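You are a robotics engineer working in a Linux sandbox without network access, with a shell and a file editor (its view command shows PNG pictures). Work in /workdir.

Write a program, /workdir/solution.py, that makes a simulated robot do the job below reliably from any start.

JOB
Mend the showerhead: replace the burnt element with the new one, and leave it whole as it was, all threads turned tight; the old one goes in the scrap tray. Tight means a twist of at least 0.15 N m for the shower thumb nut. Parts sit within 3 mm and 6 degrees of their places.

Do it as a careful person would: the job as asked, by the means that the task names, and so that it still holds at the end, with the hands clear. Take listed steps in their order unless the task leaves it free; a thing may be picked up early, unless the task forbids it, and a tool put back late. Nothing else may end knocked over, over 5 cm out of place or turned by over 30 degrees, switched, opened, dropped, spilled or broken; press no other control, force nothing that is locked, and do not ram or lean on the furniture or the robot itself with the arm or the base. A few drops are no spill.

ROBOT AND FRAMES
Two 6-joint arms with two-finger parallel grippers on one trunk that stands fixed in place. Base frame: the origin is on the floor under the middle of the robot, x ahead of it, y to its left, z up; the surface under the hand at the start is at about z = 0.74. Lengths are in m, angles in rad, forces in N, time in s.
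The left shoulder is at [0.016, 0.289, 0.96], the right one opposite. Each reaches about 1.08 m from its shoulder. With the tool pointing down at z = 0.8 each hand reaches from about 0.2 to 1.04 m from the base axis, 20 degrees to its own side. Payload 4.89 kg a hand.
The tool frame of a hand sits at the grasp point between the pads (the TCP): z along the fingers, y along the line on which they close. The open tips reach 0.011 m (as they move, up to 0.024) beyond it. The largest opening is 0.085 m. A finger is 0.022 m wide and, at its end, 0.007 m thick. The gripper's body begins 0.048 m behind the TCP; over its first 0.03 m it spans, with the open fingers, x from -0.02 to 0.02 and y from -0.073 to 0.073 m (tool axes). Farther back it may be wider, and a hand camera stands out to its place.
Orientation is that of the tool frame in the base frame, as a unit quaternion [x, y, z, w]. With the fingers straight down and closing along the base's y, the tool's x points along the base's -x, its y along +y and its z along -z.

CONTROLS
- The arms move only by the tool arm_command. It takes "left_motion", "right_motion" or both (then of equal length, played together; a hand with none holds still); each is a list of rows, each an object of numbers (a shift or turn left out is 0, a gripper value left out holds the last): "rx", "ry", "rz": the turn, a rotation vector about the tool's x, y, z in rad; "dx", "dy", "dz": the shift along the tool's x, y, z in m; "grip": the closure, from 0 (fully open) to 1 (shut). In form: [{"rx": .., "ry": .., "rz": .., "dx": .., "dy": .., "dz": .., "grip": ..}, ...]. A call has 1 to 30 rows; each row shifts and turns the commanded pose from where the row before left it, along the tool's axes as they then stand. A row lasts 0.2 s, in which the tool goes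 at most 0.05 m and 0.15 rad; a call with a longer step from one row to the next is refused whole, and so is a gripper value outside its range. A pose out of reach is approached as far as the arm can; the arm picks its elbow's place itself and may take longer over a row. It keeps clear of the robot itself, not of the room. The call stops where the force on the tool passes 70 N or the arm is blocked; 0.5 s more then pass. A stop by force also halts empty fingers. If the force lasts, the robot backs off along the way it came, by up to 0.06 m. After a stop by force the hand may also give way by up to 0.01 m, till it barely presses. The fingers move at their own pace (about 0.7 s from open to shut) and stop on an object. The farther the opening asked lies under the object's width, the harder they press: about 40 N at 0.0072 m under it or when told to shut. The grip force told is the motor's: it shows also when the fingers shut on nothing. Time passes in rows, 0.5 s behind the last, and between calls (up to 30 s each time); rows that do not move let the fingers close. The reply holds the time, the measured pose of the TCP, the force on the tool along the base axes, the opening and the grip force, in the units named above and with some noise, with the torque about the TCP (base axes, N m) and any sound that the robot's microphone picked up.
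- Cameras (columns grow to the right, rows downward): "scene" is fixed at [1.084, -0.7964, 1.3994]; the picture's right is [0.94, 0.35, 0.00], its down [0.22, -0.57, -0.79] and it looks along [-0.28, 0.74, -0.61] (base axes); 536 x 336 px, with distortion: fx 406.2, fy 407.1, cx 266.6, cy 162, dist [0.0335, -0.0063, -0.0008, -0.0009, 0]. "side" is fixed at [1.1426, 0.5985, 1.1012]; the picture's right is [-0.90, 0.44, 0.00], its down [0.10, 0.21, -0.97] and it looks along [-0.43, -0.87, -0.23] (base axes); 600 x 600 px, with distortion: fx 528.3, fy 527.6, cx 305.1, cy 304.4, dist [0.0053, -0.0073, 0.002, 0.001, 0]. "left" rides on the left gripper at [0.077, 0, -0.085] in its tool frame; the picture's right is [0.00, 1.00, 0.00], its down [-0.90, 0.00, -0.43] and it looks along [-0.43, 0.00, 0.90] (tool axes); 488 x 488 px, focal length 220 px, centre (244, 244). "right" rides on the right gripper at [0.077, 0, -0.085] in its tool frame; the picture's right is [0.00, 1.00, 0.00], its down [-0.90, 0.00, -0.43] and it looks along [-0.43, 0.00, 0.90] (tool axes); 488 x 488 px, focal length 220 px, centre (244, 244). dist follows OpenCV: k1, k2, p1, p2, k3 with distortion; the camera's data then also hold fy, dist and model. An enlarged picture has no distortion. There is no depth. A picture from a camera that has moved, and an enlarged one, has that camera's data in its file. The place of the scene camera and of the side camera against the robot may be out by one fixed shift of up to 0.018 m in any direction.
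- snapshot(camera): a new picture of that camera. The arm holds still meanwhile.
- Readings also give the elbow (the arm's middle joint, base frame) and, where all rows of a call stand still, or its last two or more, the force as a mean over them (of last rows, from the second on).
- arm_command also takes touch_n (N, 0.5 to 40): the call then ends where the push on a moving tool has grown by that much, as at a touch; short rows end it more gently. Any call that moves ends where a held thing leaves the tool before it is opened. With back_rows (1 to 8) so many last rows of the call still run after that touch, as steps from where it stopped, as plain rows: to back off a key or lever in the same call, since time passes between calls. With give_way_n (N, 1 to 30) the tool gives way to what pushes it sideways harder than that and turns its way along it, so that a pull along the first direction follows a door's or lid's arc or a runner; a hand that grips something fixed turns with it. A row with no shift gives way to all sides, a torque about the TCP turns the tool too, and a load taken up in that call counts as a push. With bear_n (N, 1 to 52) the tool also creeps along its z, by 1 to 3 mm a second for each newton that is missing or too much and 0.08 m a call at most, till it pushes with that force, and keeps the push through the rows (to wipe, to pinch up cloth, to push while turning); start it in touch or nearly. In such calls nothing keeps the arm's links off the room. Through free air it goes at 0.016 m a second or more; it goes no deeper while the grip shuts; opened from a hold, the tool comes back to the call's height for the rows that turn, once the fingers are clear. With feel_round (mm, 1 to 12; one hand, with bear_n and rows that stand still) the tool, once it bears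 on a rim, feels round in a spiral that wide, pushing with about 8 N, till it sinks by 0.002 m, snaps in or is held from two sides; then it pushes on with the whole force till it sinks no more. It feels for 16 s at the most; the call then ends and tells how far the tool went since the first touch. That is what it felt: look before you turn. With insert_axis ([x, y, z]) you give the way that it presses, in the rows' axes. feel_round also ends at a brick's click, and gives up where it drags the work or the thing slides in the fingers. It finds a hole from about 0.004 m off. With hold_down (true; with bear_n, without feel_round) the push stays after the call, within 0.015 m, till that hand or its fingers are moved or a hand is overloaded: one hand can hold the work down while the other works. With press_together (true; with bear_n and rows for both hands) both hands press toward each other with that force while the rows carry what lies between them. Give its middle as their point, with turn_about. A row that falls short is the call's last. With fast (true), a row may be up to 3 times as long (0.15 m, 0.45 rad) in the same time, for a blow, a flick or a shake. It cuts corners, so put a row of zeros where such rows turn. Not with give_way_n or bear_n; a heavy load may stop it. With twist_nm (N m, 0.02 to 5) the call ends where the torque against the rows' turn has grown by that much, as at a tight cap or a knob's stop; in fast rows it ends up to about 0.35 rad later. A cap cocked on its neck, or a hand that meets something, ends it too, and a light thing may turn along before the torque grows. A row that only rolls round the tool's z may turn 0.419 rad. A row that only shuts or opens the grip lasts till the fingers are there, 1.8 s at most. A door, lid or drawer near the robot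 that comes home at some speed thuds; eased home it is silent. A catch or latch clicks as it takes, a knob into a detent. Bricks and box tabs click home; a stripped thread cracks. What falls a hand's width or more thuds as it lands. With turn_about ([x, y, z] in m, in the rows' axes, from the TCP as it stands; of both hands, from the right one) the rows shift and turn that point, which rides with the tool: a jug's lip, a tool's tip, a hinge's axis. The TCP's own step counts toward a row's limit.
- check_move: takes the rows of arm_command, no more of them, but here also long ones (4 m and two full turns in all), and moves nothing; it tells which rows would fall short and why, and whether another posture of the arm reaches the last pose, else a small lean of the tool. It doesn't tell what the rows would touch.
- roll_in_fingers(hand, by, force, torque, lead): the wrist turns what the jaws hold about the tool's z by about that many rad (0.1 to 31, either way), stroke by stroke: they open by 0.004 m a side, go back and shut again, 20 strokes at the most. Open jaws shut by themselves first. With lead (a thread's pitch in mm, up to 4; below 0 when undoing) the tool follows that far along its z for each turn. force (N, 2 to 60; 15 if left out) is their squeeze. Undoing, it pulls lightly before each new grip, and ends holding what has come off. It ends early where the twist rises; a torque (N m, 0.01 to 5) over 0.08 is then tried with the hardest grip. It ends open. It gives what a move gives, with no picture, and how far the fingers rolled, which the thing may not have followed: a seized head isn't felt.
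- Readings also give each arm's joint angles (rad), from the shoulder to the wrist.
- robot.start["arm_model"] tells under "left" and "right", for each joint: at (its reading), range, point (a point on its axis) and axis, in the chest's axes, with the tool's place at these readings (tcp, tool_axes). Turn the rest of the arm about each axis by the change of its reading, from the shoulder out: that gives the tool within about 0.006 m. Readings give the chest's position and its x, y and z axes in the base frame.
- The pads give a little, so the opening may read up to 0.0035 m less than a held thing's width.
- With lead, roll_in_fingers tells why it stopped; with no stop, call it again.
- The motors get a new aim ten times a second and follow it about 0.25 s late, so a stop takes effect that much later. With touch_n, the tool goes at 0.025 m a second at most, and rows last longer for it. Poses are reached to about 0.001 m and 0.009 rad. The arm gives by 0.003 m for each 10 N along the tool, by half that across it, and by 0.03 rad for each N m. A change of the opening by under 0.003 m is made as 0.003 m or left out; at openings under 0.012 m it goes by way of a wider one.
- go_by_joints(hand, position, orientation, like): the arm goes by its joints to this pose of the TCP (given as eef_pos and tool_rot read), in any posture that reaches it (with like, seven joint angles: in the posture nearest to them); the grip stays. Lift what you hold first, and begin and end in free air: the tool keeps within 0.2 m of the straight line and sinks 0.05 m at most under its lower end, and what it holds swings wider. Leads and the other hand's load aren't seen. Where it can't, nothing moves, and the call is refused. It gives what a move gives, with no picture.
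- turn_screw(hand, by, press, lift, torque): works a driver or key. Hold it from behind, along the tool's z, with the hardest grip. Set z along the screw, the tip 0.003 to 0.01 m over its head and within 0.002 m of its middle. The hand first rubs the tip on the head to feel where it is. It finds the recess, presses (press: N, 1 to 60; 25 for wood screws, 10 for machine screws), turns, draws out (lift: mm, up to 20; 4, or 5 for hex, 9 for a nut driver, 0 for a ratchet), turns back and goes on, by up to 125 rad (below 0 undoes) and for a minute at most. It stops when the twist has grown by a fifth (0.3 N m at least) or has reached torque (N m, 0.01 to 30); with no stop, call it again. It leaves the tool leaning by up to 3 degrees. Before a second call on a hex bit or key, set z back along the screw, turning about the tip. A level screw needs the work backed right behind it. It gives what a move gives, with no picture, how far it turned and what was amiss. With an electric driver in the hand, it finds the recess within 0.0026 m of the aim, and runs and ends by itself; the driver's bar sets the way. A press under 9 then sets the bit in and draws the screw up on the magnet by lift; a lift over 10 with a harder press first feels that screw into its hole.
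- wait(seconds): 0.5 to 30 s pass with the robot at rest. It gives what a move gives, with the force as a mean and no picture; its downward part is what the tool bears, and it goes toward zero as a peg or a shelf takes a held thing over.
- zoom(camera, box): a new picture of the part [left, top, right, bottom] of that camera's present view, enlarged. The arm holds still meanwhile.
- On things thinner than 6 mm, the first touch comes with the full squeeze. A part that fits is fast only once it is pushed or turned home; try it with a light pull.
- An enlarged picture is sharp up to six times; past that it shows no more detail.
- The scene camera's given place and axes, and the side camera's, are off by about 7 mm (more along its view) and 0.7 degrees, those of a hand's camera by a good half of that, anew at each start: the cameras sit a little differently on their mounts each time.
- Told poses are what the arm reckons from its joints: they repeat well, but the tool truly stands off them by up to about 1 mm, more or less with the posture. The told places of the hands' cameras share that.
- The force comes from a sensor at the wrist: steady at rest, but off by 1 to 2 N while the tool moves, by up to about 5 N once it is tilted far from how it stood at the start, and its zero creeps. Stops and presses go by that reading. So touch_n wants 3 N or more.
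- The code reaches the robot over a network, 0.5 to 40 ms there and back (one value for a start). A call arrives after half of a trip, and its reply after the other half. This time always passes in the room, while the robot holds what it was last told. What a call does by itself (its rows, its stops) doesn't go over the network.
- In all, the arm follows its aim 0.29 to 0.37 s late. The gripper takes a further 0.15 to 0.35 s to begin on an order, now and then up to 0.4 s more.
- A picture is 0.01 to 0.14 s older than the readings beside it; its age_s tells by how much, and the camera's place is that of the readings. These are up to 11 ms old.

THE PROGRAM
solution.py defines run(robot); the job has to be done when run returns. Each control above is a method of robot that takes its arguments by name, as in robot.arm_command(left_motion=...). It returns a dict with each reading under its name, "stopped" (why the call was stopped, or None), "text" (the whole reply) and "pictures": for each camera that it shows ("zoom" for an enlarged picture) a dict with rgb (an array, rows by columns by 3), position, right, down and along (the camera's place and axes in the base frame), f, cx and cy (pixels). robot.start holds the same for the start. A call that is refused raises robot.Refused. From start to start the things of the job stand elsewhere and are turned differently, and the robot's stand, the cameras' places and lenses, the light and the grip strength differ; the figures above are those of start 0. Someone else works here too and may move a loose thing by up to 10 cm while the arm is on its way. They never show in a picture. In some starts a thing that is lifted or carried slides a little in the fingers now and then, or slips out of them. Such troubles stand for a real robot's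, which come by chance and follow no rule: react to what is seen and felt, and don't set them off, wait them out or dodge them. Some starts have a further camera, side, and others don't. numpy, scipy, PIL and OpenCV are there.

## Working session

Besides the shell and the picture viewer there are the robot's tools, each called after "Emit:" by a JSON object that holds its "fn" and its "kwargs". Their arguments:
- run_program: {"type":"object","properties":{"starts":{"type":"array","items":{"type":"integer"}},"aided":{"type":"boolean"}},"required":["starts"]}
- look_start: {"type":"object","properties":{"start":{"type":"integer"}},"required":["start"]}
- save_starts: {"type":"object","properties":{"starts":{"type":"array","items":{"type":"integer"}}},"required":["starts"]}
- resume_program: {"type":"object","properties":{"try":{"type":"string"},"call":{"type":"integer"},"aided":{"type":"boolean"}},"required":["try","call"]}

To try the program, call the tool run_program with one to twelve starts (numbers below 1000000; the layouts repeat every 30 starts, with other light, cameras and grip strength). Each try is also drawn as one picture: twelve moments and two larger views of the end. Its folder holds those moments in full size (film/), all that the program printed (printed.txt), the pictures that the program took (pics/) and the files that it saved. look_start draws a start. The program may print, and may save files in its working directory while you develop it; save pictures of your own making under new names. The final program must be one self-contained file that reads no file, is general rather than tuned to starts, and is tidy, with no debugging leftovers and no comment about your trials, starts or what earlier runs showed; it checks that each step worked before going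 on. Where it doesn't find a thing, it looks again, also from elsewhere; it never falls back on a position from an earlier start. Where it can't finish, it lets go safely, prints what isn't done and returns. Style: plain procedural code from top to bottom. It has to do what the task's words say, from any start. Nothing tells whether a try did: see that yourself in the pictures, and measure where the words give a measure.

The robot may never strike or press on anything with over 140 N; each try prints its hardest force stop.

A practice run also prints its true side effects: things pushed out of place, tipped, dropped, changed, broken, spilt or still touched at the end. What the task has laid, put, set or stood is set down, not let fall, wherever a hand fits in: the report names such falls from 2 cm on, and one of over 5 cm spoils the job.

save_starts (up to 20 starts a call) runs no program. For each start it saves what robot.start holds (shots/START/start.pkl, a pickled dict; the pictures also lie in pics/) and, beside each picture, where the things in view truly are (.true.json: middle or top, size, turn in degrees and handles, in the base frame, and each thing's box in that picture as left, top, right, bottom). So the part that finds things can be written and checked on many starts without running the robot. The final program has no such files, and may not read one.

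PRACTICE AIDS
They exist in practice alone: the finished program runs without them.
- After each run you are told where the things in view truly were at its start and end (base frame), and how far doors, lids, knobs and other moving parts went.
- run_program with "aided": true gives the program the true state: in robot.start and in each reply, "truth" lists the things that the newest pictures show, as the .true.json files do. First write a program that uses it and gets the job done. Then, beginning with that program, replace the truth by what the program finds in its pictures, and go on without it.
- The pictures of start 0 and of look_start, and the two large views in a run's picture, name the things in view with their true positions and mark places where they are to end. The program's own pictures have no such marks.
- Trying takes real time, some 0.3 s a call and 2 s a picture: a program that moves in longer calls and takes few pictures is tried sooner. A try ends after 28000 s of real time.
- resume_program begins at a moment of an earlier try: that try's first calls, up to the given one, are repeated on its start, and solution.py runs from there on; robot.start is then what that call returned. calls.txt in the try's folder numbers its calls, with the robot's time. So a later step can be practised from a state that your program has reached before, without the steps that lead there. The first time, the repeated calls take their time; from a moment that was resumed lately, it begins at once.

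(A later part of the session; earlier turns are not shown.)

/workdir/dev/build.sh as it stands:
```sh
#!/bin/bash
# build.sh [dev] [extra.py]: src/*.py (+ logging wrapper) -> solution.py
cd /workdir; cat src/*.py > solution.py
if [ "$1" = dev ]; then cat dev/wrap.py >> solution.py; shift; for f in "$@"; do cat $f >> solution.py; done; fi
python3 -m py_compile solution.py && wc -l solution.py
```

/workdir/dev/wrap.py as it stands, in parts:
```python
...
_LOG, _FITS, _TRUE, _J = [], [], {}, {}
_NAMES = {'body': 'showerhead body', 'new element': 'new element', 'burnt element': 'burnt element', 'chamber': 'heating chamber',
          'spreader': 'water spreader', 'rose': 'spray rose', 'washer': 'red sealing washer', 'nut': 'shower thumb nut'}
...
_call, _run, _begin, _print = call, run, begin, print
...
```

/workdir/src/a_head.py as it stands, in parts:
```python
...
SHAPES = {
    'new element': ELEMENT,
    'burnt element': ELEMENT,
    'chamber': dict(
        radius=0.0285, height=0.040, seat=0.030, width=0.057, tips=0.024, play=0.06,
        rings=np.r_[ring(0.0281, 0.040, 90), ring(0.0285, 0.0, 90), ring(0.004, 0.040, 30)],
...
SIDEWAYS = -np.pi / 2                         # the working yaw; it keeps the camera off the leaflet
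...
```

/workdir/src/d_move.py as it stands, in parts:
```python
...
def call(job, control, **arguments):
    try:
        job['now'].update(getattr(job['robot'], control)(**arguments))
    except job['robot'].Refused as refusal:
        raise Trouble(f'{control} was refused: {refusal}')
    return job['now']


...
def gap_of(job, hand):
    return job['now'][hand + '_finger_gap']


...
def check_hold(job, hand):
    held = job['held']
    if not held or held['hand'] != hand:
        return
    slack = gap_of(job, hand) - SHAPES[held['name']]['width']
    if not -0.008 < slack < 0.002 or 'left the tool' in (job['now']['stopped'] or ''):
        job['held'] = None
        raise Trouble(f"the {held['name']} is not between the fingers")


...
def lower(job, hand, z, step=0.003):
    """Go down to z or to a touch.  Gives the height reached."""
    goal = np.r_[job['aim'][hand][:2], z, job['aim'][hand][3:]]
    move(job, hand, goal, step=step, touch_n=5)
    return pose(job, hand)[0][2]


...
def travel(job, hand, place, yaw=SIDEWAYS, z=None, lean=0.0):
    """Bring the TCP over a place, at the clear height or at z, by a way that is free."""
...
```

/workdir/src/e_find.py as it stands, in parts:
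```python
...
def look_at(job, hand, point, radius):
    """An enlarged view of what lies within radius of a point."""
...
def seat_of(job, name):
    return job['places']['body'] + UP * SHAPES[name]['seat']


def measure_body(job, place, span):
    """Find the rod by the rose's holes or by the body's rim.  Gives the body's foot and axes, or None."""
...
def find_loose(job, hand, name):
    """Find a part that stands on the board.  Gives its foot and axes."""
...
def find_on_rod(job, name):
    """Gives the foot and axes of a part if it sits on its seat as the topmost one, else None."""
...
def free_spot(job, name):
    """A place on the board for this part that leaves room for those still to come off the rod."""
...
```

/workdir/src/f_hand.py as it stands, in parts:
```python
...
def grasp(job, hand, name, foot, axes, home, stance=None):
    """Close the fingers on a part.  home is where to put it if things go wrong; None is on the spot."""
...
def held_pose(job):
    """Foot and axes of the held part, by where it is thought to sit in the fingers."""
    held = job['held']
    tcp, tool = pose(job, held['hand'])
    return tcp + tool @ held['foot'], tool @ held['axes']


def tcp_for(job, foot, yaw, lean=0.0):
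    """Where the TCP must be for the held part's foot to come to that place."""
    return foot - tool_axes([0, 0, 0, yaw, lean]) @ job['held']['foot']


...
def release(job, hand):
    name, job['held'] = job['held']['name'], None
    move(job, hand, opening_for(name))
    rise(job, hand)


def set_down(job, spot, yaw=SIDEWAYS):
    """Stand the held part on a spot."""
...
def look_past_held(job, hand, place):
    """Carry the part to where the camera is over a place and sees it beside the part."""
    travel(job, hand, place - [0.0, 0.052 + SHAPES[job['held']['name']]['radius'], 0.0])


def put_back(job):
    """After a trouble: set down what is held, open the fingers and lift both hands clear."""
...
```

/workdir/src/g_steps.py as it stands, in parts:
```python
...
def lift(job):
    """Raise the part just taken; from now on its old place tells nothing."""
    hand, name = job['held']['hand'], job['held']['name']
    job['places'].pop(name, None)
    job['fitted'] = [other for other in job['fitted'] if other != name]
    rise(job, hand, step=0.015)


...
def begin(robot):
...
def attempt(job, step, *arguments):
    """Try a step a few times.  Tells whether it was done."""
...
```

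```bash
cd /workdir && for s in 4 5; do echo == $s; sed -n '/done: fit the spreader/,/done: fit the rose/p' runs/016_start$s/log.txt | cut -c1-215 | grep -v " go_ "; done
```

```text
== 4
 391.0 ## done: fit the spreader
 393.6 c259 arm 7 r [ 827.8 -403.9  903.1] [-90.    0.2] F [-0.3  0.   0.1] Mz -0.01 gap 0.0653 f 0.0
 394.5 c261   fit rose q 0.99 [ 828.2 -403.9  747.7] moved [ 0.1 -0.5  0. ] yaw -8.2 tilt 0.0 err [ 0.2  0.1 -0.3] yaw 127 tilt 0 t 0.0
 395.9 c262 arm 1 r [ 827.8 -403.7  903.2] [-90.   0.] F [-0.3  0.1  0. ] Mz 0.0 gap 0.0461 f 0.0
 397.9 c264 arm 2 r [ 828.5 -403.8  837.9] [-90.   0.] F [0.5 0.1 0.7] Mz 0.0 gap 0.0461 f 0.0
 399.2 c265 arm 3 touch_n r [ 828.3 -403.7  823.8] [-90.   0.] F [0.3 0.1 0.7] Mz -0.01 gap 0.0461 f 0.1
 400.7 c266 arm 1 r [ 828.3 -403.7  823.8] [-90.   0.] F [0.3 0.3 0.6] Mz 0.0 gap 0.0275 f 43.9
 402.2 c267 arm 9 r [ 828.2 -403.5  889.6] [-90.   0.] F [ 0.2  0.1 -0.3] Mz -0.01 gap 0.0 f 35.8 stopped in row 5 (right hand): the held thing left the tool; the commanded pose is now the measured one
 402.2 ## trouble: the rose is not between the fingers
 403.7 c268 arm 1 r [ 828.2 -403.5  889.8] [-90.   0.] F [ 0.  -0.2  0. ] Mz -0.01 gap 0.0452 f 0.1
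 404.6 c269 arm 1 r [ 828.6 -403.5  902.5] [-90.   0.] F [ 0.1  0.1 -0.1] Mz -0.03 gap 0.0452 f 0.1
 406.7 c270 arm 7 r [ 752.8 -147.9  903. ] [-90.   -0.1] F [-0.3  0.3  0.8] Mz -0.01 gap 0.0452 f 0.1
 407.6 c272   fit body q 0.73 [ 753.  -148.6  747.7] moved [ 0.3  0.1 -0. ] yaw -24.2 tilt 0.0  t 0.2
 407.6 c273   fit rose q 0.00 [ 753.  -148.6  781.7] moved [0. 0. 0.] yaw 0.0 tilt 0.0 err [-75.  255.4  33.7] yaw 123 tilt 0 t 0.0
 411.0 c274 arm 12 r [ 759.7 -150.1 1156.8] [-0.1 -0.2] F [0.1 0.1 0.3] Mz -0.03 gap 0.0452 f 0.1
 415.3 c277 arm 12 r [ 824.2 -398.7  903.5] [-90.   0.] F [0.5 0.1 0.2] Mz -0.01 gap 0.0452 f 0.1
 416.2 c279   fit rose q 0.97 [ 827.7 -403.5  747.7] moved [ 3.8 -4.7 -0. ] yaw -12.4 tilt 0.0 err [-0.3  0.5 -0.3] yaw 123 tilt 0 t 0.1
 417.2 c280 arm 1 r [ 824.1 -398.9  902.1] [-89.8  -0. ] F [0.5 0.3 0.2] Mz 0.0 gap 0.0452 f 0.0
 419.2 c282 arm 2 r [ 827.9 -403.1  837.9] [-89.8   0. ] F [0.5 0.5 0.5] Mz 0.01 gap 0.0452 f 0.0
 420.6 c283 arm 3 touch_n r [ 827.7 -403.2  823.8] [-89.8  -0. ] F [0.2 0.2 1. ] Mz -0.02 gap 0.0452 f 0.1
 422.1 c284 arm 1 r [ 827.7 -403.2  823.8] [-89.8  -0. ] F [ 0.1 -0.1  1.4] Mz -0.02 gap 0.0273 f 43.7
 424.6 c285 arm 9 r [ 827.8 -403.   948.4] [-89.8  -0. ] F [ 0.3  0.  -0.2] Mz -0.04 gap 0.0273 f 44.3
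 426.3 c286 arm 5 r [ 753.2 -258.2  947.9] [-90.   0.] F [ 0.2 -0.1 -0.2] Mz -0.01 gap 0.0273 f 44.5
 427.2 c288   fit rose q 0.67 [ 753.1 -258.8  871.8] moved [-0.5 -0.2 -0.1] yaw -12.5 tilt 0.1 err [ 0.1  0.2 -0.2] yaw 123 tilt 0 t 0.1
 427.2 c289   fit body q 0.69 [ 752.9 -148.6  747.7] moved [-0.2 -0.  -0. ] yaw 27.0 tilt 0.0  t 0.2
 428.7 c290 arm 3 r [ 753.1 -147.9  948.2] [-89.8  -0.2] F [ 0.3 -0.4 -0.9] Mz -0.02 gap 0.0273 f 43.1
 429.6 c292   fit rose q 0.67 [ 752.7 -148.4  871.7] moved [-0.1 -0.  -0. ] yaw -12.5 tilt 0.1 err [-0.3  0.6 -0.3] yaw 123 tilt 0 t 0.1
 436.4 c293 arm 30 touch_n r [ 753.6 -147.9  860.6] [-89.8   0. ] F [-0.1  0.1  0.1] Mz 0.0 gap 0.0273 f 43.1
 437.8 c294 arm 2 touch_n r [ 753.4 -147.7  857.9] [-89.8  -0. ] F [0.5 0.4 1.1] Mz 0.0 gap 0.0273 f 43.7 stopped in row 2 (right hand): the force on the tool changed by as much as was asked; the commanded pose now 
 439.3 c295 arm 1 r [ 753.4 -147.7  857.8] [-89.8  -0. ] F [0.2 0.5 0.7] Mz 0.0 gap 0.0464 f 0.1
 440.4 c296 arm 2 r [ 753.2 -148.4  902.8] [-89.8  -0. ] F [ 0.4  0.3 -0.3] Mz -0.01 gap 0.0464 f 0.1
 441.4 c298   fit body q 0.17 [ 753.1 -148.3  747.7] moved [0.3 0.3 0. ] yaw -0.4 tilt 0.0  t 0.2
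 441.4 c299   fit rose q 0.96 [ 753.3 -148.1  781.7] moved [ 0.4  0.4 -0. ] yaw -12.5 tilt 0.0 err [-0.7  0.9 -0.3] yaw 123 tilt 0 t 0.0
 441.4 c300   fit rose q 0.96 [ 753.3 -148.2  781.7] moved [ 0. -0. -0.] yaw -12.5 tilt 0.0 err [-0.7  0.8 -0.3] yaw 123 tilt 0 t 0.0
 441.4 ## done: fit the rose
== 5
 376.8 ## done: fit the spreader
 378.9 c249 arm 5 r [ 825.9 -445.5  903.7] [-89.8   0. ] F [0.  0.  0.1] Mz -0.03 gap 0.0655 f 0.1
 379.8 c251   fit rose q 0.99 [ 826.1 -446.   748.7] moved [-0.  -0.1  0. ] yaw -17.6 tilt 0.0 err [ 0.1 -0.   0.7] yaw 117 tilt 0 t 0.0
 381.2 c252 arm 1 r [ 826.  -445.5  903.7] [-89.8  -0.1] F [-0.1 -0.1  0.1] Mz -0.02 gap 0.0463 f 0.1
 383.1 c254 arm 2 r [ 825.8 -446.3  838.6] [-89.8  -0.1] F [-0.1 -0.3  0. ] Mz 0.0 gap 0.0463 f 0.1
 384.4 c255 arm 3 touch_n r [ 826.2 -445.8  824.8] [-89.8  -0.1] F [-0.2 -0.3  0.7] Mz -0.01 gap 0.0463 f 0.0
 386.6 c256 arm 1 r [ 826.2 -445.7  824.9] [-89.8  -0.1] F [-0.2 -0.1  0.5] Mz -0.01 gap 0.0264 f 33.1
 388.2 c257 arm 9 r [ 825.8 -445.7  897.8] [-89.8  -0.2] F [-0.4 -0.2 -0.5] Mz -0.02 gap 0.0 f 24.5 stopped in row 6 (right hand): the held thing left the tool; the commanded pose is now the measured one
 388.2 ## trouble: the rose is not between the fingers
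 389.7 c258 arm 1 r [ 825.8 -445.8  897.8] [-89.8  -0.1] F [-0.2 -0.4 -0.5] Mz -0.03 gap 0.0449 f 0.1
 390.6 c259 arm 1 r [ 825.8 -445.8  903.8] [-89.8  -0.1] F [-0.2 -0.3 -0.2] Mz -0.02 gap 0.0449 f 0.1
 392.2 c260 arm 5 r [ 785.6 -258.4  903.3] [-89.8  -0.2] F [ 0.1 -0.1 -0.2] Mz -0.02 gap 0.0449 f 0.1
 393.1 c262   fit body q 0.80 [ 786.5 -259.1  748.7] moved [-0.1  0.1  0. ] yaw 20.9 tilt 0.0  t 0.2
 393.1 c263   fit rose q 0.00 [ 786.5 -259.1  782.7] moved [0. 0. 0.] yaw 0.0 tilt 0.0 err [-41.5 187.9  34.7] yaw 110 tilt 0 t 0.0
 396.5 c264 arm 12 r [ 759.8 -149.4 1157.8] [ 0.1 -0. ] F [-0.4 -0.5  0.1] Mz -0.02 gap 0.0449 f 0.0
 400.8 c267 arm 12 r [ 825.7 -442.1  904.1] [-89.8  -0.2] F [-0.3  0.1  0.2] Mz -0.01 gap 0.0449 f 0.0
 401.7 c269   fit rose q 0.96 [ 827.9 -446.4  748.7] moved [ 2.1 -4.2  0. ] yaw 19.6 tilt 0.0 err [-0.1  0.6  0.7] yaw 110 tilt 0 t 0.1
 402.7 c270 arm 1 r [ 825.7 -441.9  903.5] [-89.8  -0.2] F [-0.2  0.1  0.3] Mz 0.0 gap 0.0449 f 0.0
 404.7 c272 arm 2 r [ 827.9 -446.2  838.8] [-89.8  -0.2] F [ 0.1 -0.4  0.8] Mz 0.0 gap 0.0449 f 0.1
 406.0 c273 arm 3 touch_n r [ 827.5 -446.4  824.8] [-89.8  -0.2] F [ 0.1 -0.1  0.6] Mz -0.02 gap 0.0449 f 0.1
 408.0 c274 arm 1 r [ 827.5 -446.4  825. ] [-89.8  -0.2] F [-0.1 -0.2  0.6] Mz -0.03 gap 0.0259 f 32.9
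 409.5 c275 arm 9 r [ 827.2 -446.2  897.8] [-89.8  -0.1] F [-0.6  0.1 -0.1] Mz -0.04 gap 0.0 f 26.4 stopped in row 6 (right hand): the held thing left the tool; the commanded pose is now the measured one
 409.5 ## trouble: the rose is not between the fingers
 411.0 c276 arm 1 r [ 827.3 -446.3  897.7] [-89.8  -0.2] F [-0.2  0.1 -0.3] Mz -0.03 gap 0.0451 f 0.0
 411.9 c277 arm 1 r [ 827.2 -446.4  904.1] [-89.8  -0.2] F [-0.2 -0.2 -0.5] Mz -0.04 gap 0.0451 f 0.0
 413.6 c278 arm 5 r [ 785.  -259.   903.2] [-89.8  -0.2] F [-0.3 -0.3  0.5] Mz -0.01 gap 0.0451 f 0.0
 414.5 c280   fit body q 0.80 [ 786.5 -259.4  748.7] moved [ 0.  -0.3  0. ] yaw 20.8 tilt 0.0  t 0.2
 414.5 c281   fit rose q 0.00 [ 786.5 -259.4  782.7] moved [0. 0. 0.] yaw 0.0 tilt 0.0 err [-41.5 186.6  34.7] yaw 112 tilt 0 t 0.0
 418.0 c282 arm 12 r [ 759.6 -149.3 1157.7] [ 0.1 -0. ] F [-0.5  0.  -0.1] Mz -0.01 gap 0.0451 f 0.0
 422.3 c285 arm 12 r [ 826.9 -442.1  904.5] [-90.2  -0.2] F [ 0.1  0.  -0.3] Mz -0.01 gap 0.0451 f 0.1
 423.2 c287   fit rose q 0.98 [ 828.3 -446.3  748.7] moved [ 1.7 -4.7  0. ] yaw 22.2 tilt 0.0 err [ 0.3 -0.3  0.7] yaw 112 tilt 0 t 0.1
 424.2 c288 arm 1 r [ 826.7 -442.   904.4] [-90.2  -0.2] F [-0.1 -0.1  0. ] Mz 0.0 gap 0.0451 f 0.1
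 426.2 c290 arm 2 r [ 828.3 -446.3  838.5] [-90.2  -0.2] F [0.  0.  0.6] Mz -0.03 gap 0.0451 f 0.0
 427.5 c291 arm 3 touch_n r [ 827.9 -446.6  825. ] [-90.2  -0.2] F [-0.1  0.   0.6] Mz 0.0 gap 0.0451 f 0.1
 429.4 c292 arm 1 r [ 827.9 -446.5  825. ] [-90.2  -0.2] F [-0.4 -0.4  0.7] Mz 0.0 gap 0.0259 f 32.8
 431.9 c293 arm 9 r [ 827.9 -446.2  949.6] [-90.2  -0.2] F [-0.3 -0.2 -0.9] Mz -0.02 gap 0.0259 f 33.0
 433.2 c294 arm 3 r [ 786.  -369.6  949.5] [-90.2  -0.2] F [-0.1 -0.4 -0.6] Mz -0.02 gap 0.0259 f 33.3
 434.1 c296   fit rose q 0.69 [ 786.2 -369.6  873.2] moved [0.1 0.2 0.2] yaw 22.2 tilt 0.1 err [ 0.2 -0.6  1.2] yaw 112 tilt 0 t 0.1
 434.1 c297   fit body q 0.70 [ 786.3 -259.2  748.7] moved [-0.1  0.2  0. ] yaw 3.5 tilt 0.0  t 0.2
 435.8 c298 arm 3 r [ 786.3 -259.3  949.1] [-90.2  -0.2] F [-0.5 -0.5 -0.5] Mz -0.03 gap 0.0259 f 32.8
 436.6 c300   fit rose q 0.69 [ 786.4 -259.4  872.7] moved [ 0.1  0.  -0. ] yaw 22.2 tilt 0.1 err [ 0.4 -0.4  0.7] yaw 112 tilt 0 t 0.1
 443.5 c301 arm 30 touch_n r [ 786.5 -259.9  861.8] [-90.2  -0.2] F [-0.2 -0.4 -0.3] Mz -0.01 gap 0.0259 f 32.9
 444.8 c302 arm 2 touch_n r [ 786.5 -259.8  859. ] [-90.2  -0.2] F [-0.5 -0.3  1.4] Mz 0.0 gap 0.0259 f 32.5 stopped in row 2 (right hand): the force on the tool changed by as much as was asked; the commanded pose n
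 446.1 c303 arm 1 r [ 786.5 -259.8  859. ] [-90.2  -0.2] F [ 0.  -0.3  0.5] Mz -0.01 gap 0.0461 f 0.1
 447.2 c304 arm 2 r [ 786.4 -259.8  903.8] [-90.2  -0.2] F [-0.7 -0.3 -0.2] Mz 0.0 gap 0.0461 f 0.0
 448.1 c306   fit body q 0.16 [ 786.9 -259.3  748.7] moved [ 0.6 -0.1  0. ] yaw -42.1 tilt 0.0  t 0.2
 448.1 c307   fit rose q 0.95 [ 786.7 -259.7  782.7] moved [ 0.4 -0.5  0. ] yaw 22.2 tilt 0.0 err [0.7 0.3 0.7] yaw 112 tilt 0 t 0.0
 448.1 c308   fit rose q 0.95 [ 786.7 -259.7  782.7] moved [0. 0. 0.] yaw 22.2 tilt 0.0 err [0.7 0.3 0.7] yaw 112 tilt 0 t 0.0
 448.1 ## done: fit the rose
```

```bash
cd /workdir && cat > dev/x_washer.py <<'E'

def _run(robot):
    job = begin(robot); name = 'washer'; W = _NAMES[name]
    def truth(tag, ref):
        call(job, 'snapshot', camera='right'); t = _TRUE.get(W)
        c = np.array(t['centre'][:2] + [sum(t['foot_top_z']) / 2 - .0025]) if t else None
        return '%s %s tilt %s gap %.4f f %.1f |' % (tag, (c - ref) * 1e3 if t else None, t and t['tilt'], gap_of(job, 'right'), job['now']['right_finger_force'])
    attempt(job, calibrate); attempt(job, take_off, 'nut')
    spot = free_spot(job, name)
    for sq in (0.0, 0.0175, 0.0, 0.016, 0.019):
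        SHAPES[name]['squeeze'] = sq; out = []
        try:
            found = find_on_rod(job, name)
            if found:
                grasp(job, 'right', name, *found, spot); out.append(truth('grip', held_pose(job)[0])); lift(job); out.append(truth('lift', held_pose(job)[0]))
                set_down(job, spot); out.append(truth('down', spot))
            foot, axes = find_loose(job, 'right', name)
            grasp(job, 'right', name, foot, axes, foot); out.append(truth('\n   grip', held_pose(job)[0])); lift(job); out.append(truth('lift', held_pose(job)[0]))
            look_past_held(job, 'right', job['places']['body']); body = measure_body(job, job['places']['body'], 0.012)
            travel(job, 'right', tcp_for(job, body[0], SIDEWAYS)); out.append(truth('over', held_pose(job)[0]))
            look_at(job, 'right', held_pose(job)[0], 0.022)
            z = seat_of(job, name)[2] + job['held']['foot'][2]
            got = lower(job, 'right', z - 0.001); out.append(truth('\n   low %.1f' % ((got - z) * 1e3), seat_of(job, name)))
            release(job, 'right'); out.append(truth('rel', seat_of(job, name)))
        except Trouble as e:
            out.append(str(e)[:80]); put_back(job)
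        _print(sq, *out)
E
sed -i "s/-0.008 < slack/-0.010 < slack/" src/d_move.py; dev/build.sh dev dev/x_washer.py
```

```text
1165 solution.py
```

Emit:
{"fn": "run_program", "kwargs": {"starts": [1,3,4,5], "aided": true}}

```text
start 1: the program ran to its end; ended at 320 s after 273 calls; force stops 0; side effects: none; picture: runs/018_start1/film.png
truly, at the start (base frame, m): showerhead body middle [0.867, -0.155, 0.802], turned 110.0 degrees; new element middle [0.647, -0.348, 0.764], turned -20.0 degrees; spray rose middle [0.88, -0.19, 0.814], turned 110.0 degrees; red sealing washer middle [0.88, -0.19, 0.848], turned 110.0 degrees; shower thumb nut middle [0.88, -0.19, 0.859], turned 110.0 degrees; shower scrap top [0.695, 0.154, 0.752], turned 89.0 degrees; showerhead leaflet middle [0.503, -0.15, 0.873], turned 90.0 degrees; scrap tray middle [0.695, 0.154, 0.759], turned 89.0 degrees
truly, at the end (base frame, m): showerhead body middle [0.868, -0.155, 0.802], turned 111.0 degrees; new element middle [0.648, -0.348, 0.764], turned -20.0 degrees; spray rose middle [0.881, -0.19, 0.814], turned 111.0 degrees; red sealing washer middle [0.88, -0.19, 0.848], turned 110.0 degrees; shower thumb nut middle [0.706, -0.276, 0.756], turned -21.0 degrees; shower scrap top [0.695, 0.154, 0.752], turned 89.0 degrees; repair board middle [0.776, -0.137, 0.744], turned 89.0 degrees; showerhead leaflet middle [0.503, -0.15, 0.873], turned 90.0 degrees; scrap tray middle [0.695, 0.154, 0.759], turned 89.0 degrees
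0.0 grip [-0.4  0.4  0.4] tilt 1 gap 0.0211 f 27.7 | lift [-0.1  0.6  0.8] tilt 1 gap 0.0211 f 27.5 | down [-1.  -0.   0.4] tilt 0 gap 0.0417 f 0.2 | 
   grip [0.1 0.2 0.9] tilt 2 gap 0.0179 f 27.7 | lift [0.2 0.5 0.8] tilt 3 gap 0.0179 f 27.7 | over [-0.3  0.2  1. ] tilt 2 gap 0.0179 f 27.7 | 
   low 9.2 [-0.3  0.3 10.4] tilt 3 gap 0.0179 f 27.8 | rel [-0.3  0.3  0.4] tilt 0 gap 0.0413 f 0.0 |
0.0175 grip [0.  0.1 0.9] tilt 1 gap 0.0218 f 13.3 | lift [0.3 0.1 0.7] tilt 1 gap 0.0218 f 13.4 | down [-0.  -0.   0.4] tilt 0 gap 0.0413 f 0.0 | 
   grip [0.2 0.1 1.9] tilt 2 gap 0.0203 f 8.9 | lift [-0.5  0.2  1.5] tilt 2 gap 0.0203 f 9.4 | over [-0.5  0.8  1.6] tilt 2 gap 0.0203 f 9.0 | 
   low 7.9 [ 0.4 -0.  10.4] tilt 3 gap 0.0211 f 11.4 | rel [-1.6 -0.   0.4] tilt 0 gap 0.0417 f 0.1 |
0.0 grip [-0.1  0.4  0.4] tilt 0 gap 0.0215 f 27.4 | lift [0.1 0.7 0.8] tilt 0 gap 0.0215 f 27.2 | down [-0.  -0.   0.4] tilt 0 gap 0.0417 f 0.0 | 
   grip [0.2 0.9 0.4] tilt 0 gap 0.0183 f 28.4 | lift [-0.4  0.9  0.2] tilt 0 gap 0.0183 f 27.9 | over [ 0.1  0.2 -0.3] tilt 0 gap 0.0183 f 27.5 | 
   low -0.0 [-0.1  0.1  0.4] tilt 0 gap 0.0211 f 27.5 | rel [-0.1  0.1  0.4] tilt 0 gap 0.0413 f 0.2 |
0.016 grip [-0.3  0.3  0.4] tilt 0 gap 0.0211 f 16.2 | lift [-0.1  0.5  0.6] tilt 0 gap 0.0211 f 16.3 | down [-0.  -0.   0.4] tilt 0 gap 0.0410 f 0.1 | 
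   grip [0.  0.1 1.4] tilt 2 gap 0.0195 f 11.9 | lift [-0.2 -0.1  1.1] tilt 2 gap 0.0195 f 12.3 | over [-0.1  0.   1.3] tilt 2 gap 0.0195 f 12.8 | 
   low 8.3 [-0.5  0.   9.9] tilt 2 gap 0.0207 f 16.1 | rel [-0.5  0.   0.4] tilt 0 gap 0.0413 f 0.0 |
0.019 grip [-0.5 -0.   0.4] tilt 0 gap 0.0211 f 8.3 | lift [0.6 0.2 0.7] tilt 0 gap 0.0211 f 8.5 | down [-1.  -0.   0.4] tilt 0 gap 0.0410 f 0.0 | 
   grip [-0.1 -0.   1.9] tilt 2 gap 0.0207 f 4.1 | lift [0.5 0.6 1.8] tilt 2 gap 0.0207 f 4.2 | over [-0.6  0.1  1.5] tilt 2 gap 0.0207 f 3.9 | 
   low 8.3 [ 0.2 -0.1  9.9] tilt 2 gap 0.0211 f 5.4 | rel [-1.8 -0.1  0.4] tilt 0 gap 0.0410 f 0.0 |
end at 319.9 calls 273

start 3: the program ran to its end; ended at 327 s after 272 calls; force stops 0; side effects: none; picture: runs/018_start3/film.png
truly, at the start (base frame, m): showerhead body middle [0.863, -0.161, 0.802], turned 95.0 degrees; new element middle [0.754, -0.134, 0.764], turned -29.0 degrees; spray rose middle [0.866, -0.197, 0.814], turned 95.0 degrees; red sealing washer middle [0.866, -0.197, 0.848], turned 95.0 degrees; shower thumb nut middle [0.866, -0.197, 0.859], turned 95.0 degrees; shower scrap top [0.693, 0.203, 0.752], turned 90.0 degrees; showerhead leaflet middle [0.501, -0.085, 0.873], turned 89.0 degrees; scrap tray middle [0.693, 0.203, 0.759], turned 90.0 degrees; repair board middle [0.776, -0.087, 0.744], turned 90.0 degrees
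truly, at the end (base frame, m): showerhead body middle [0.863, -0.161, 0.802], turned 96.0 degrees; new element middle [0.754, -0.134, 0.764], turned -29.0 degrees; spray rose middle [0.868, -0.197, 0.814], turned 96.0 degrees; red sealing washer middle [0.868, -0.197, 0.855], turned 113.0 degrees; shower thumb nut middle [0.862, -0.417, 0.756], turned -37.0 degrees; shower scrap top [0.693, 0.203, 0.752], turned 90.0 degrees; repair board middle [0.776, -0.087, 0.744], turned 90.0 degrees; showerhead leaflet middle [0.501, -0.085, 0.873], turned 89.0 degrees
0.0 grip [-0.1  0.1  1. ] tilt 1 gap 0.0226 f 40.8 | lift [-0.2  0.2  0.9] tilt 1 gap 0.0226 f 41.3 | down [-0.   1.   0.5] tilt 0 gap 0.0410 f 0.0 | 
   grip [0.2 0.5 2.5] tilt 5 gap 0.0187 f 41.0 | lift [-0.3  1.3  2.8] tilt 5 gap 0.0187 f 40.1 | over [0.1 1.  2.7] tilt 5 gap 0.0187 f 40.6 | 
   low -0.8 [-0.5  1.   1.5] tilt 5 gap 0.0226 f 40.9 | rel [-1.5  1.   0.5] tilt 0 gap 0.0413 f 0.0 |
0.0175 grip [-0.7  0.3  1. ] tilt 1 gap 0.0226 f 23.7 | lift [-0.5  0.3  1. ] tilt 1 gap 0.0226 f 23.6 | down [-0.  -0.   0.5] tilt 0 gap 0.0410 f 0.1 | 
   grip [-0.4  1.2  1.5] tilt 4 gap 0.0207 f 13.6 | lift [-0.5  0.9  2.2] tilt 4 gap 0.0207 f 13.5 | over [-0.3  1.   2.2] tilt 4 gap 0.0207 f 14.2 | 
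   low 8.6 [-0.1  1.  10.5] tilt 4 gap 0.0207 f 13.6 | rel [-2.1 -0.   0.5] tilt 0 gap 0.0410 f 0.2 |
0.0 grip [-0.6  0.8  1.5] tilt 4 gap 0.0226 f 41.2 | lift [-0.5  0.6  2. ] tilt 4 gap 0.0226 f 40.4 | down [-0.  -0.   0.5] tilt 0 gap 0.0410 f 0.0 | 
   grip [-0.  1.  3.] tilt 7 gap 0.0187 f 40.6 | lift [-0.6  1.1  2.9] tilt 7 gap 0.0187 f 40.6 | over [-0.   0.5  2.6] tilt 7 gap 0.0187 f 40.9 | 
   low 7.2 [-1.2  0.9 10. ] tilt 7 gap 0.0187 f 41.1 | rel [-2.2  0.9  0.5] tilt 0 gap 0.0413 f 0.1 |
0.016 grip [-0.3  1.2  0.5] tilt 0 gap 0.0226 f 39.8 | lift [-0.3  1.2  0.5] tilt 0 gap 0.0226 f 39.4 | down [-0.   1.   0.5] tilt 0 gap 0.0417 f 0.1 | 
   grip [-0.4  0.9  1.5] tilt 5 gap 0.0203 f 18.3 | lift [0.2 1.  2.4] tilt 5 gap 0.0203 f 19.3 | over [0.3 1.3 1.8] tilt 5 gap 0.0203 f 19.3 | 
   low 7.6 [0.  1.  9.5] tilt 4 gap 0.0222 f 27.1 | rel [-2.   0.   0.5] tilt 0 gap 0.0417 f 0.0 |
0.019 grip [-0.   0.3  0.5] tilt 0 gap 0.0222 f 14.5 | lift [-0.3  0.2  1. ] tilt 0 gap 0.0222 f 15.1 | down [-0.  -0.   0.5] tilt 0 gap 0.0410 f 0.1 | 
   grip [0.4 0.7 3. ] tilt 6 gap 0.0211 f 8.1 | lift [-0.1  0.7  2.6] tilt 6 gap 0.0211 f 8.1 | over [-0.2  1.3  2.8] tilt 6 gap 0.0211 f 7.5 | 
   low 7.0 [-0.1  0.9 12.5] tilt 4 gap 0.0207 f 6.7 | rel [-0.1  0.9  7. ] tilt 31 gap 0.0417 f 0.0 |
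end at 326.8 calls 272

start 4: the program ran to its end; ended at 339 s after 280 calls; force stops 0; side effects: none; picture: runs/018_start4/film.png
truly, at the start (base frame, m): showerhead body middle [0.73, -0.12, 0.802], turned 127.0 degrees; new element middle [0.737, -0.311, 0.764], turned -59.0 degrees; spray rose middle [0.753, -0.149, 0.814], turned 127.0 degrees; red sealing washer middle [0.753, -0.149, 0.848], turned 127.0 degrees; shower thumb nut middle [0.753, -0.149, 0.859], turned 127.0 degrees; shower scrap top [0.702, 0.143, 0.752], turned 89.0 degrees; scrap tray middle [0.702, 0.143, 0.759], turned 89.0 degrees; showerhead leaflet middle [0.503, -0.15, 0.873], turned 90.0 degrees
truly, at the end (base frame, m): showerhead body middle [0.752, -0.111, 0.802], turned 112.0 degrees; new element middle [0.737, -0.311, 0.764], turned -59.0 degrees; spray rose middle [0.765, -0.145, 0.814], turned 111.0 degrees; red sealing washer middle [0.765, -0.145, 0.848], turned 113.0 degrees; shower thumb nut middle [0.8, -0.011, 0.756], turned -17.0 degrees; shower scrap top [0.702, 0.143, 0.752], turned 89.0 degrees; repair board middle [0.78, -0.148, 0.744], turned 89.0 degrees; showerhead leaflet middle [0.503, -0.15, 0.873], turned 90.0 degrees; scrap tray middle [0.702, 0.143, 0.759], turned 89.0 degrees
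0.0 grip [-0.4  0.5  0.8] tilt 1 gap 0.0215 f 43.6 | lift [-0.5  0.4  0.7] tilt 1 gap 0.0215 f 44.0 | down [-0.  -0.   0.3] tilt 0 gap 0.0409 f 0.0 | 
   grip [-0.3  0.3  0.8] tilt 2 gap 0.0177 f 43.2 | lift [-0.1  0.3  0.9] tilt 2 gap 0.0177 f 44.2 | over [ 0.3 -0.2  1. ] tilt 2 gap 0.0171 f 44.3 | 
   low 8.8 [0.9 0.9 9.8] tilt 2 gap 0.0203 f 44.7 | rel [-0.1 -0.1  0.3] tilt 0 gap 0.0412 f 0.0 |
0.0175 grip [-0.1  0.5  0.3] tilt 0 gap 0.0212 f 21.0 | lift [-0.2  0.5  0.5] tilt 0 gap 0.0212 f 21.2 | down [1.  1.  0.3] tilt 0 gap 0.0409 f 0.2 | 
   grip [0.3 0.4 1.3] tilt 2 gap 0.0197 f 10.6 | lift [-0.3  0.3  0.8] tilt 2 gap 0.0197 f 10.7 | over [-0.4  0.1  1. ] tilt 2 gap 0.0197 f 9.8 | 
   low -0.5 [ 1.  -0.   0.8] tilt 2 gap 0.0212 f 22.7 | rel [ 1.  -0.   0.3] tilt 0 gap 0.0409 f 0.0 |
0.0 grip [0.3 0.3 0.3] tilt 0 gap 0.0212 f 43.7 | lift [-0.3  0.   0.2] tilt 0 gap 0.0212 f 43.7 | down [-0.  -0.   0.3] tilt 0 gap 0.0412 f 0.1 | 
   grip [-0.5  0.3  0.8] tilt 2 gap 0.0171 f 43.3 | lift [0.1 0.4 0.9] tilt 2 gap 0.0171 f 43.6 | over [-0.2 -0.   1.2] tilt 2 gap 0.0171 f 44.2 | 
   low 8.5 [ 0.6 -0.3  9.8] tilt 2 gap 0.0203 f 43.7 | rel [ 0.6 -0.3  0.3] tilt 0 gap 0.0415 f 0.0 |
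0.016 grip [-0.   0.3  0.8] tilt 2 gap 0.0212 f 25.1 | lift [0.1 0.1 0.1] tilt 2 gap 0.0212 f 25.5 | down [-0.  -0.   0.3] tilt 0 gap 0.0415 f 0.1 | 
   grip [-0.3 -0.2  1.3] tilt 2 gap 0.0191 f 16.2 | lift [0.1 0.  0.8] tilt 2 gap 0.0191 f 16.7 | over [0.1 0.3 1. ] tilt 2 gap 0.0191 f 15.9 | 
   low -0.6 [ 0.5 -0.   0.8] tilt 2 gap 0.0212 f 29.5 | rel [-0.5 -0.   0.3] tilt 0 gap 0.0415 f 0.0 |
0.019 grip [-0.3  0.1  0.3] tilt 0 gap 0.0212 f 12.2 | lift [0.5 0.2 0.6] tilt 0 gap 0.0212 f 11.9 | down [-0.  -0.   0.3] tilt 0 gap 0.0409 f 0.1 | 
   grip [-0.5 -0.   0.8] tilt 1 gap 0.0203 f 5.5 | lift [-0.2 -0.1  1.4] tilt 1 gap 0.0203 f 5.5 | over [-0.  -0.4  1. ] tilt 1 gap 0.0203 f 5.3 | 
   low -0.5 [ 0.  -0.1  0.8] tilt 1 gap 0.0212 f 8.6 | rel [ 0.  -0.1  0.3] tilt 0 gap 0.0409 f 0.1 |
end at 338.6 calls 280

start 5: the program ran to its end; ended at 247 s after 179 calls; force stops 0; side effects: none; picture: runs/018_start5/film.png
truly, at the start (base frame, m): showerhead body middle [0.768, -0.226, 0.802], turned 117.0 degrees; new element middle [0.713, -0.387, 0.764], turned -58.0 degrees; spray rose middle [0.785, -0.259, 0.814], turned 117.0 degrees; red sealing washer middle [0.785, -0.259, 0.848], turned 117.0 degrees; shower thumb nut middle [0.785, -0.259, 0.859], turned 117.0 degrees; shower scrap top [0.737, 0.055, 0.752], turned 91.0 degrees; showerhead leaflet middle [0.547, -0.217, 0.873], turned 91.0 degrees; scrap tray middle [0.737, 0.055, 0.759], turned 91.0 degrees
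truly, at the end (base frame, m): showerhead body middle [0.769, -0.225, 0.802], turned 117.0 degrees; new element middle [0.713, -0.387, 0.764], turned -58.0 degrees; spray rose middle [0.785, -0.257, 0.814], turned 121.0 degrees; red sealing washer middle [0.87, -0.299, 0.75], turned 80.0 degrees; shower thumb nut middle [0.829, -0.563, 0.756], turned -17.0 degrees; shower scrap top [0.737, 0.055, 0.752], turned 91.0 degrees; repair board middle [0.824, -0.234, 0.744], turned 91.0 degrees; showerhead leaflet middle [0.547, -0.217, 0.873], turned 91.0 degrees; scrap tray middle [0.737, 0.055, 0.759], turned 91.0 degrees
0.0 grip [-0.7 -0.7 -0.8] tilt 1 gap 0.0216 f 32.5 | lift [-0.6 -0.8 -0.3] tilt 1 gap 0.0216 f 32.9 | down [-1.  -0.  -0.8] tilt 0 gap 0.0408 f 0.0 | 
   grip [-0.8 -0.   0.7] tilt 2 gap 0.0180 f 32.7 | lift [-0.7 -0.  -0. ] tilt 2 gap 0.0180 f 33.0 | over [-0.6 -0.1  0.3] tilt 2 gap 0.0180 f 32.8 | 
   low -0.2 [-1.2 -0.4 -0.3] tilt 2 gap 0.0211 f 32.5 | rel [-1.2 -0.4 -0.8] tilt 0 gap 0.0413 f 0.0 |
0.0175 grip [-0.7 -0.2 -0.8] tilt 0 gap 0.0211 f 16.0 | lift [-0.5 -0.3 -0.2] tilt 0 gap 0.0211 f 15.5 | the washer is not between the fingers
0.0 the fingers met something on their way to the washer
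0.016 the fingers met something on their way to the washer
0.019 the fingers met something on their way to the washer
end at 246.9 calls 179
```

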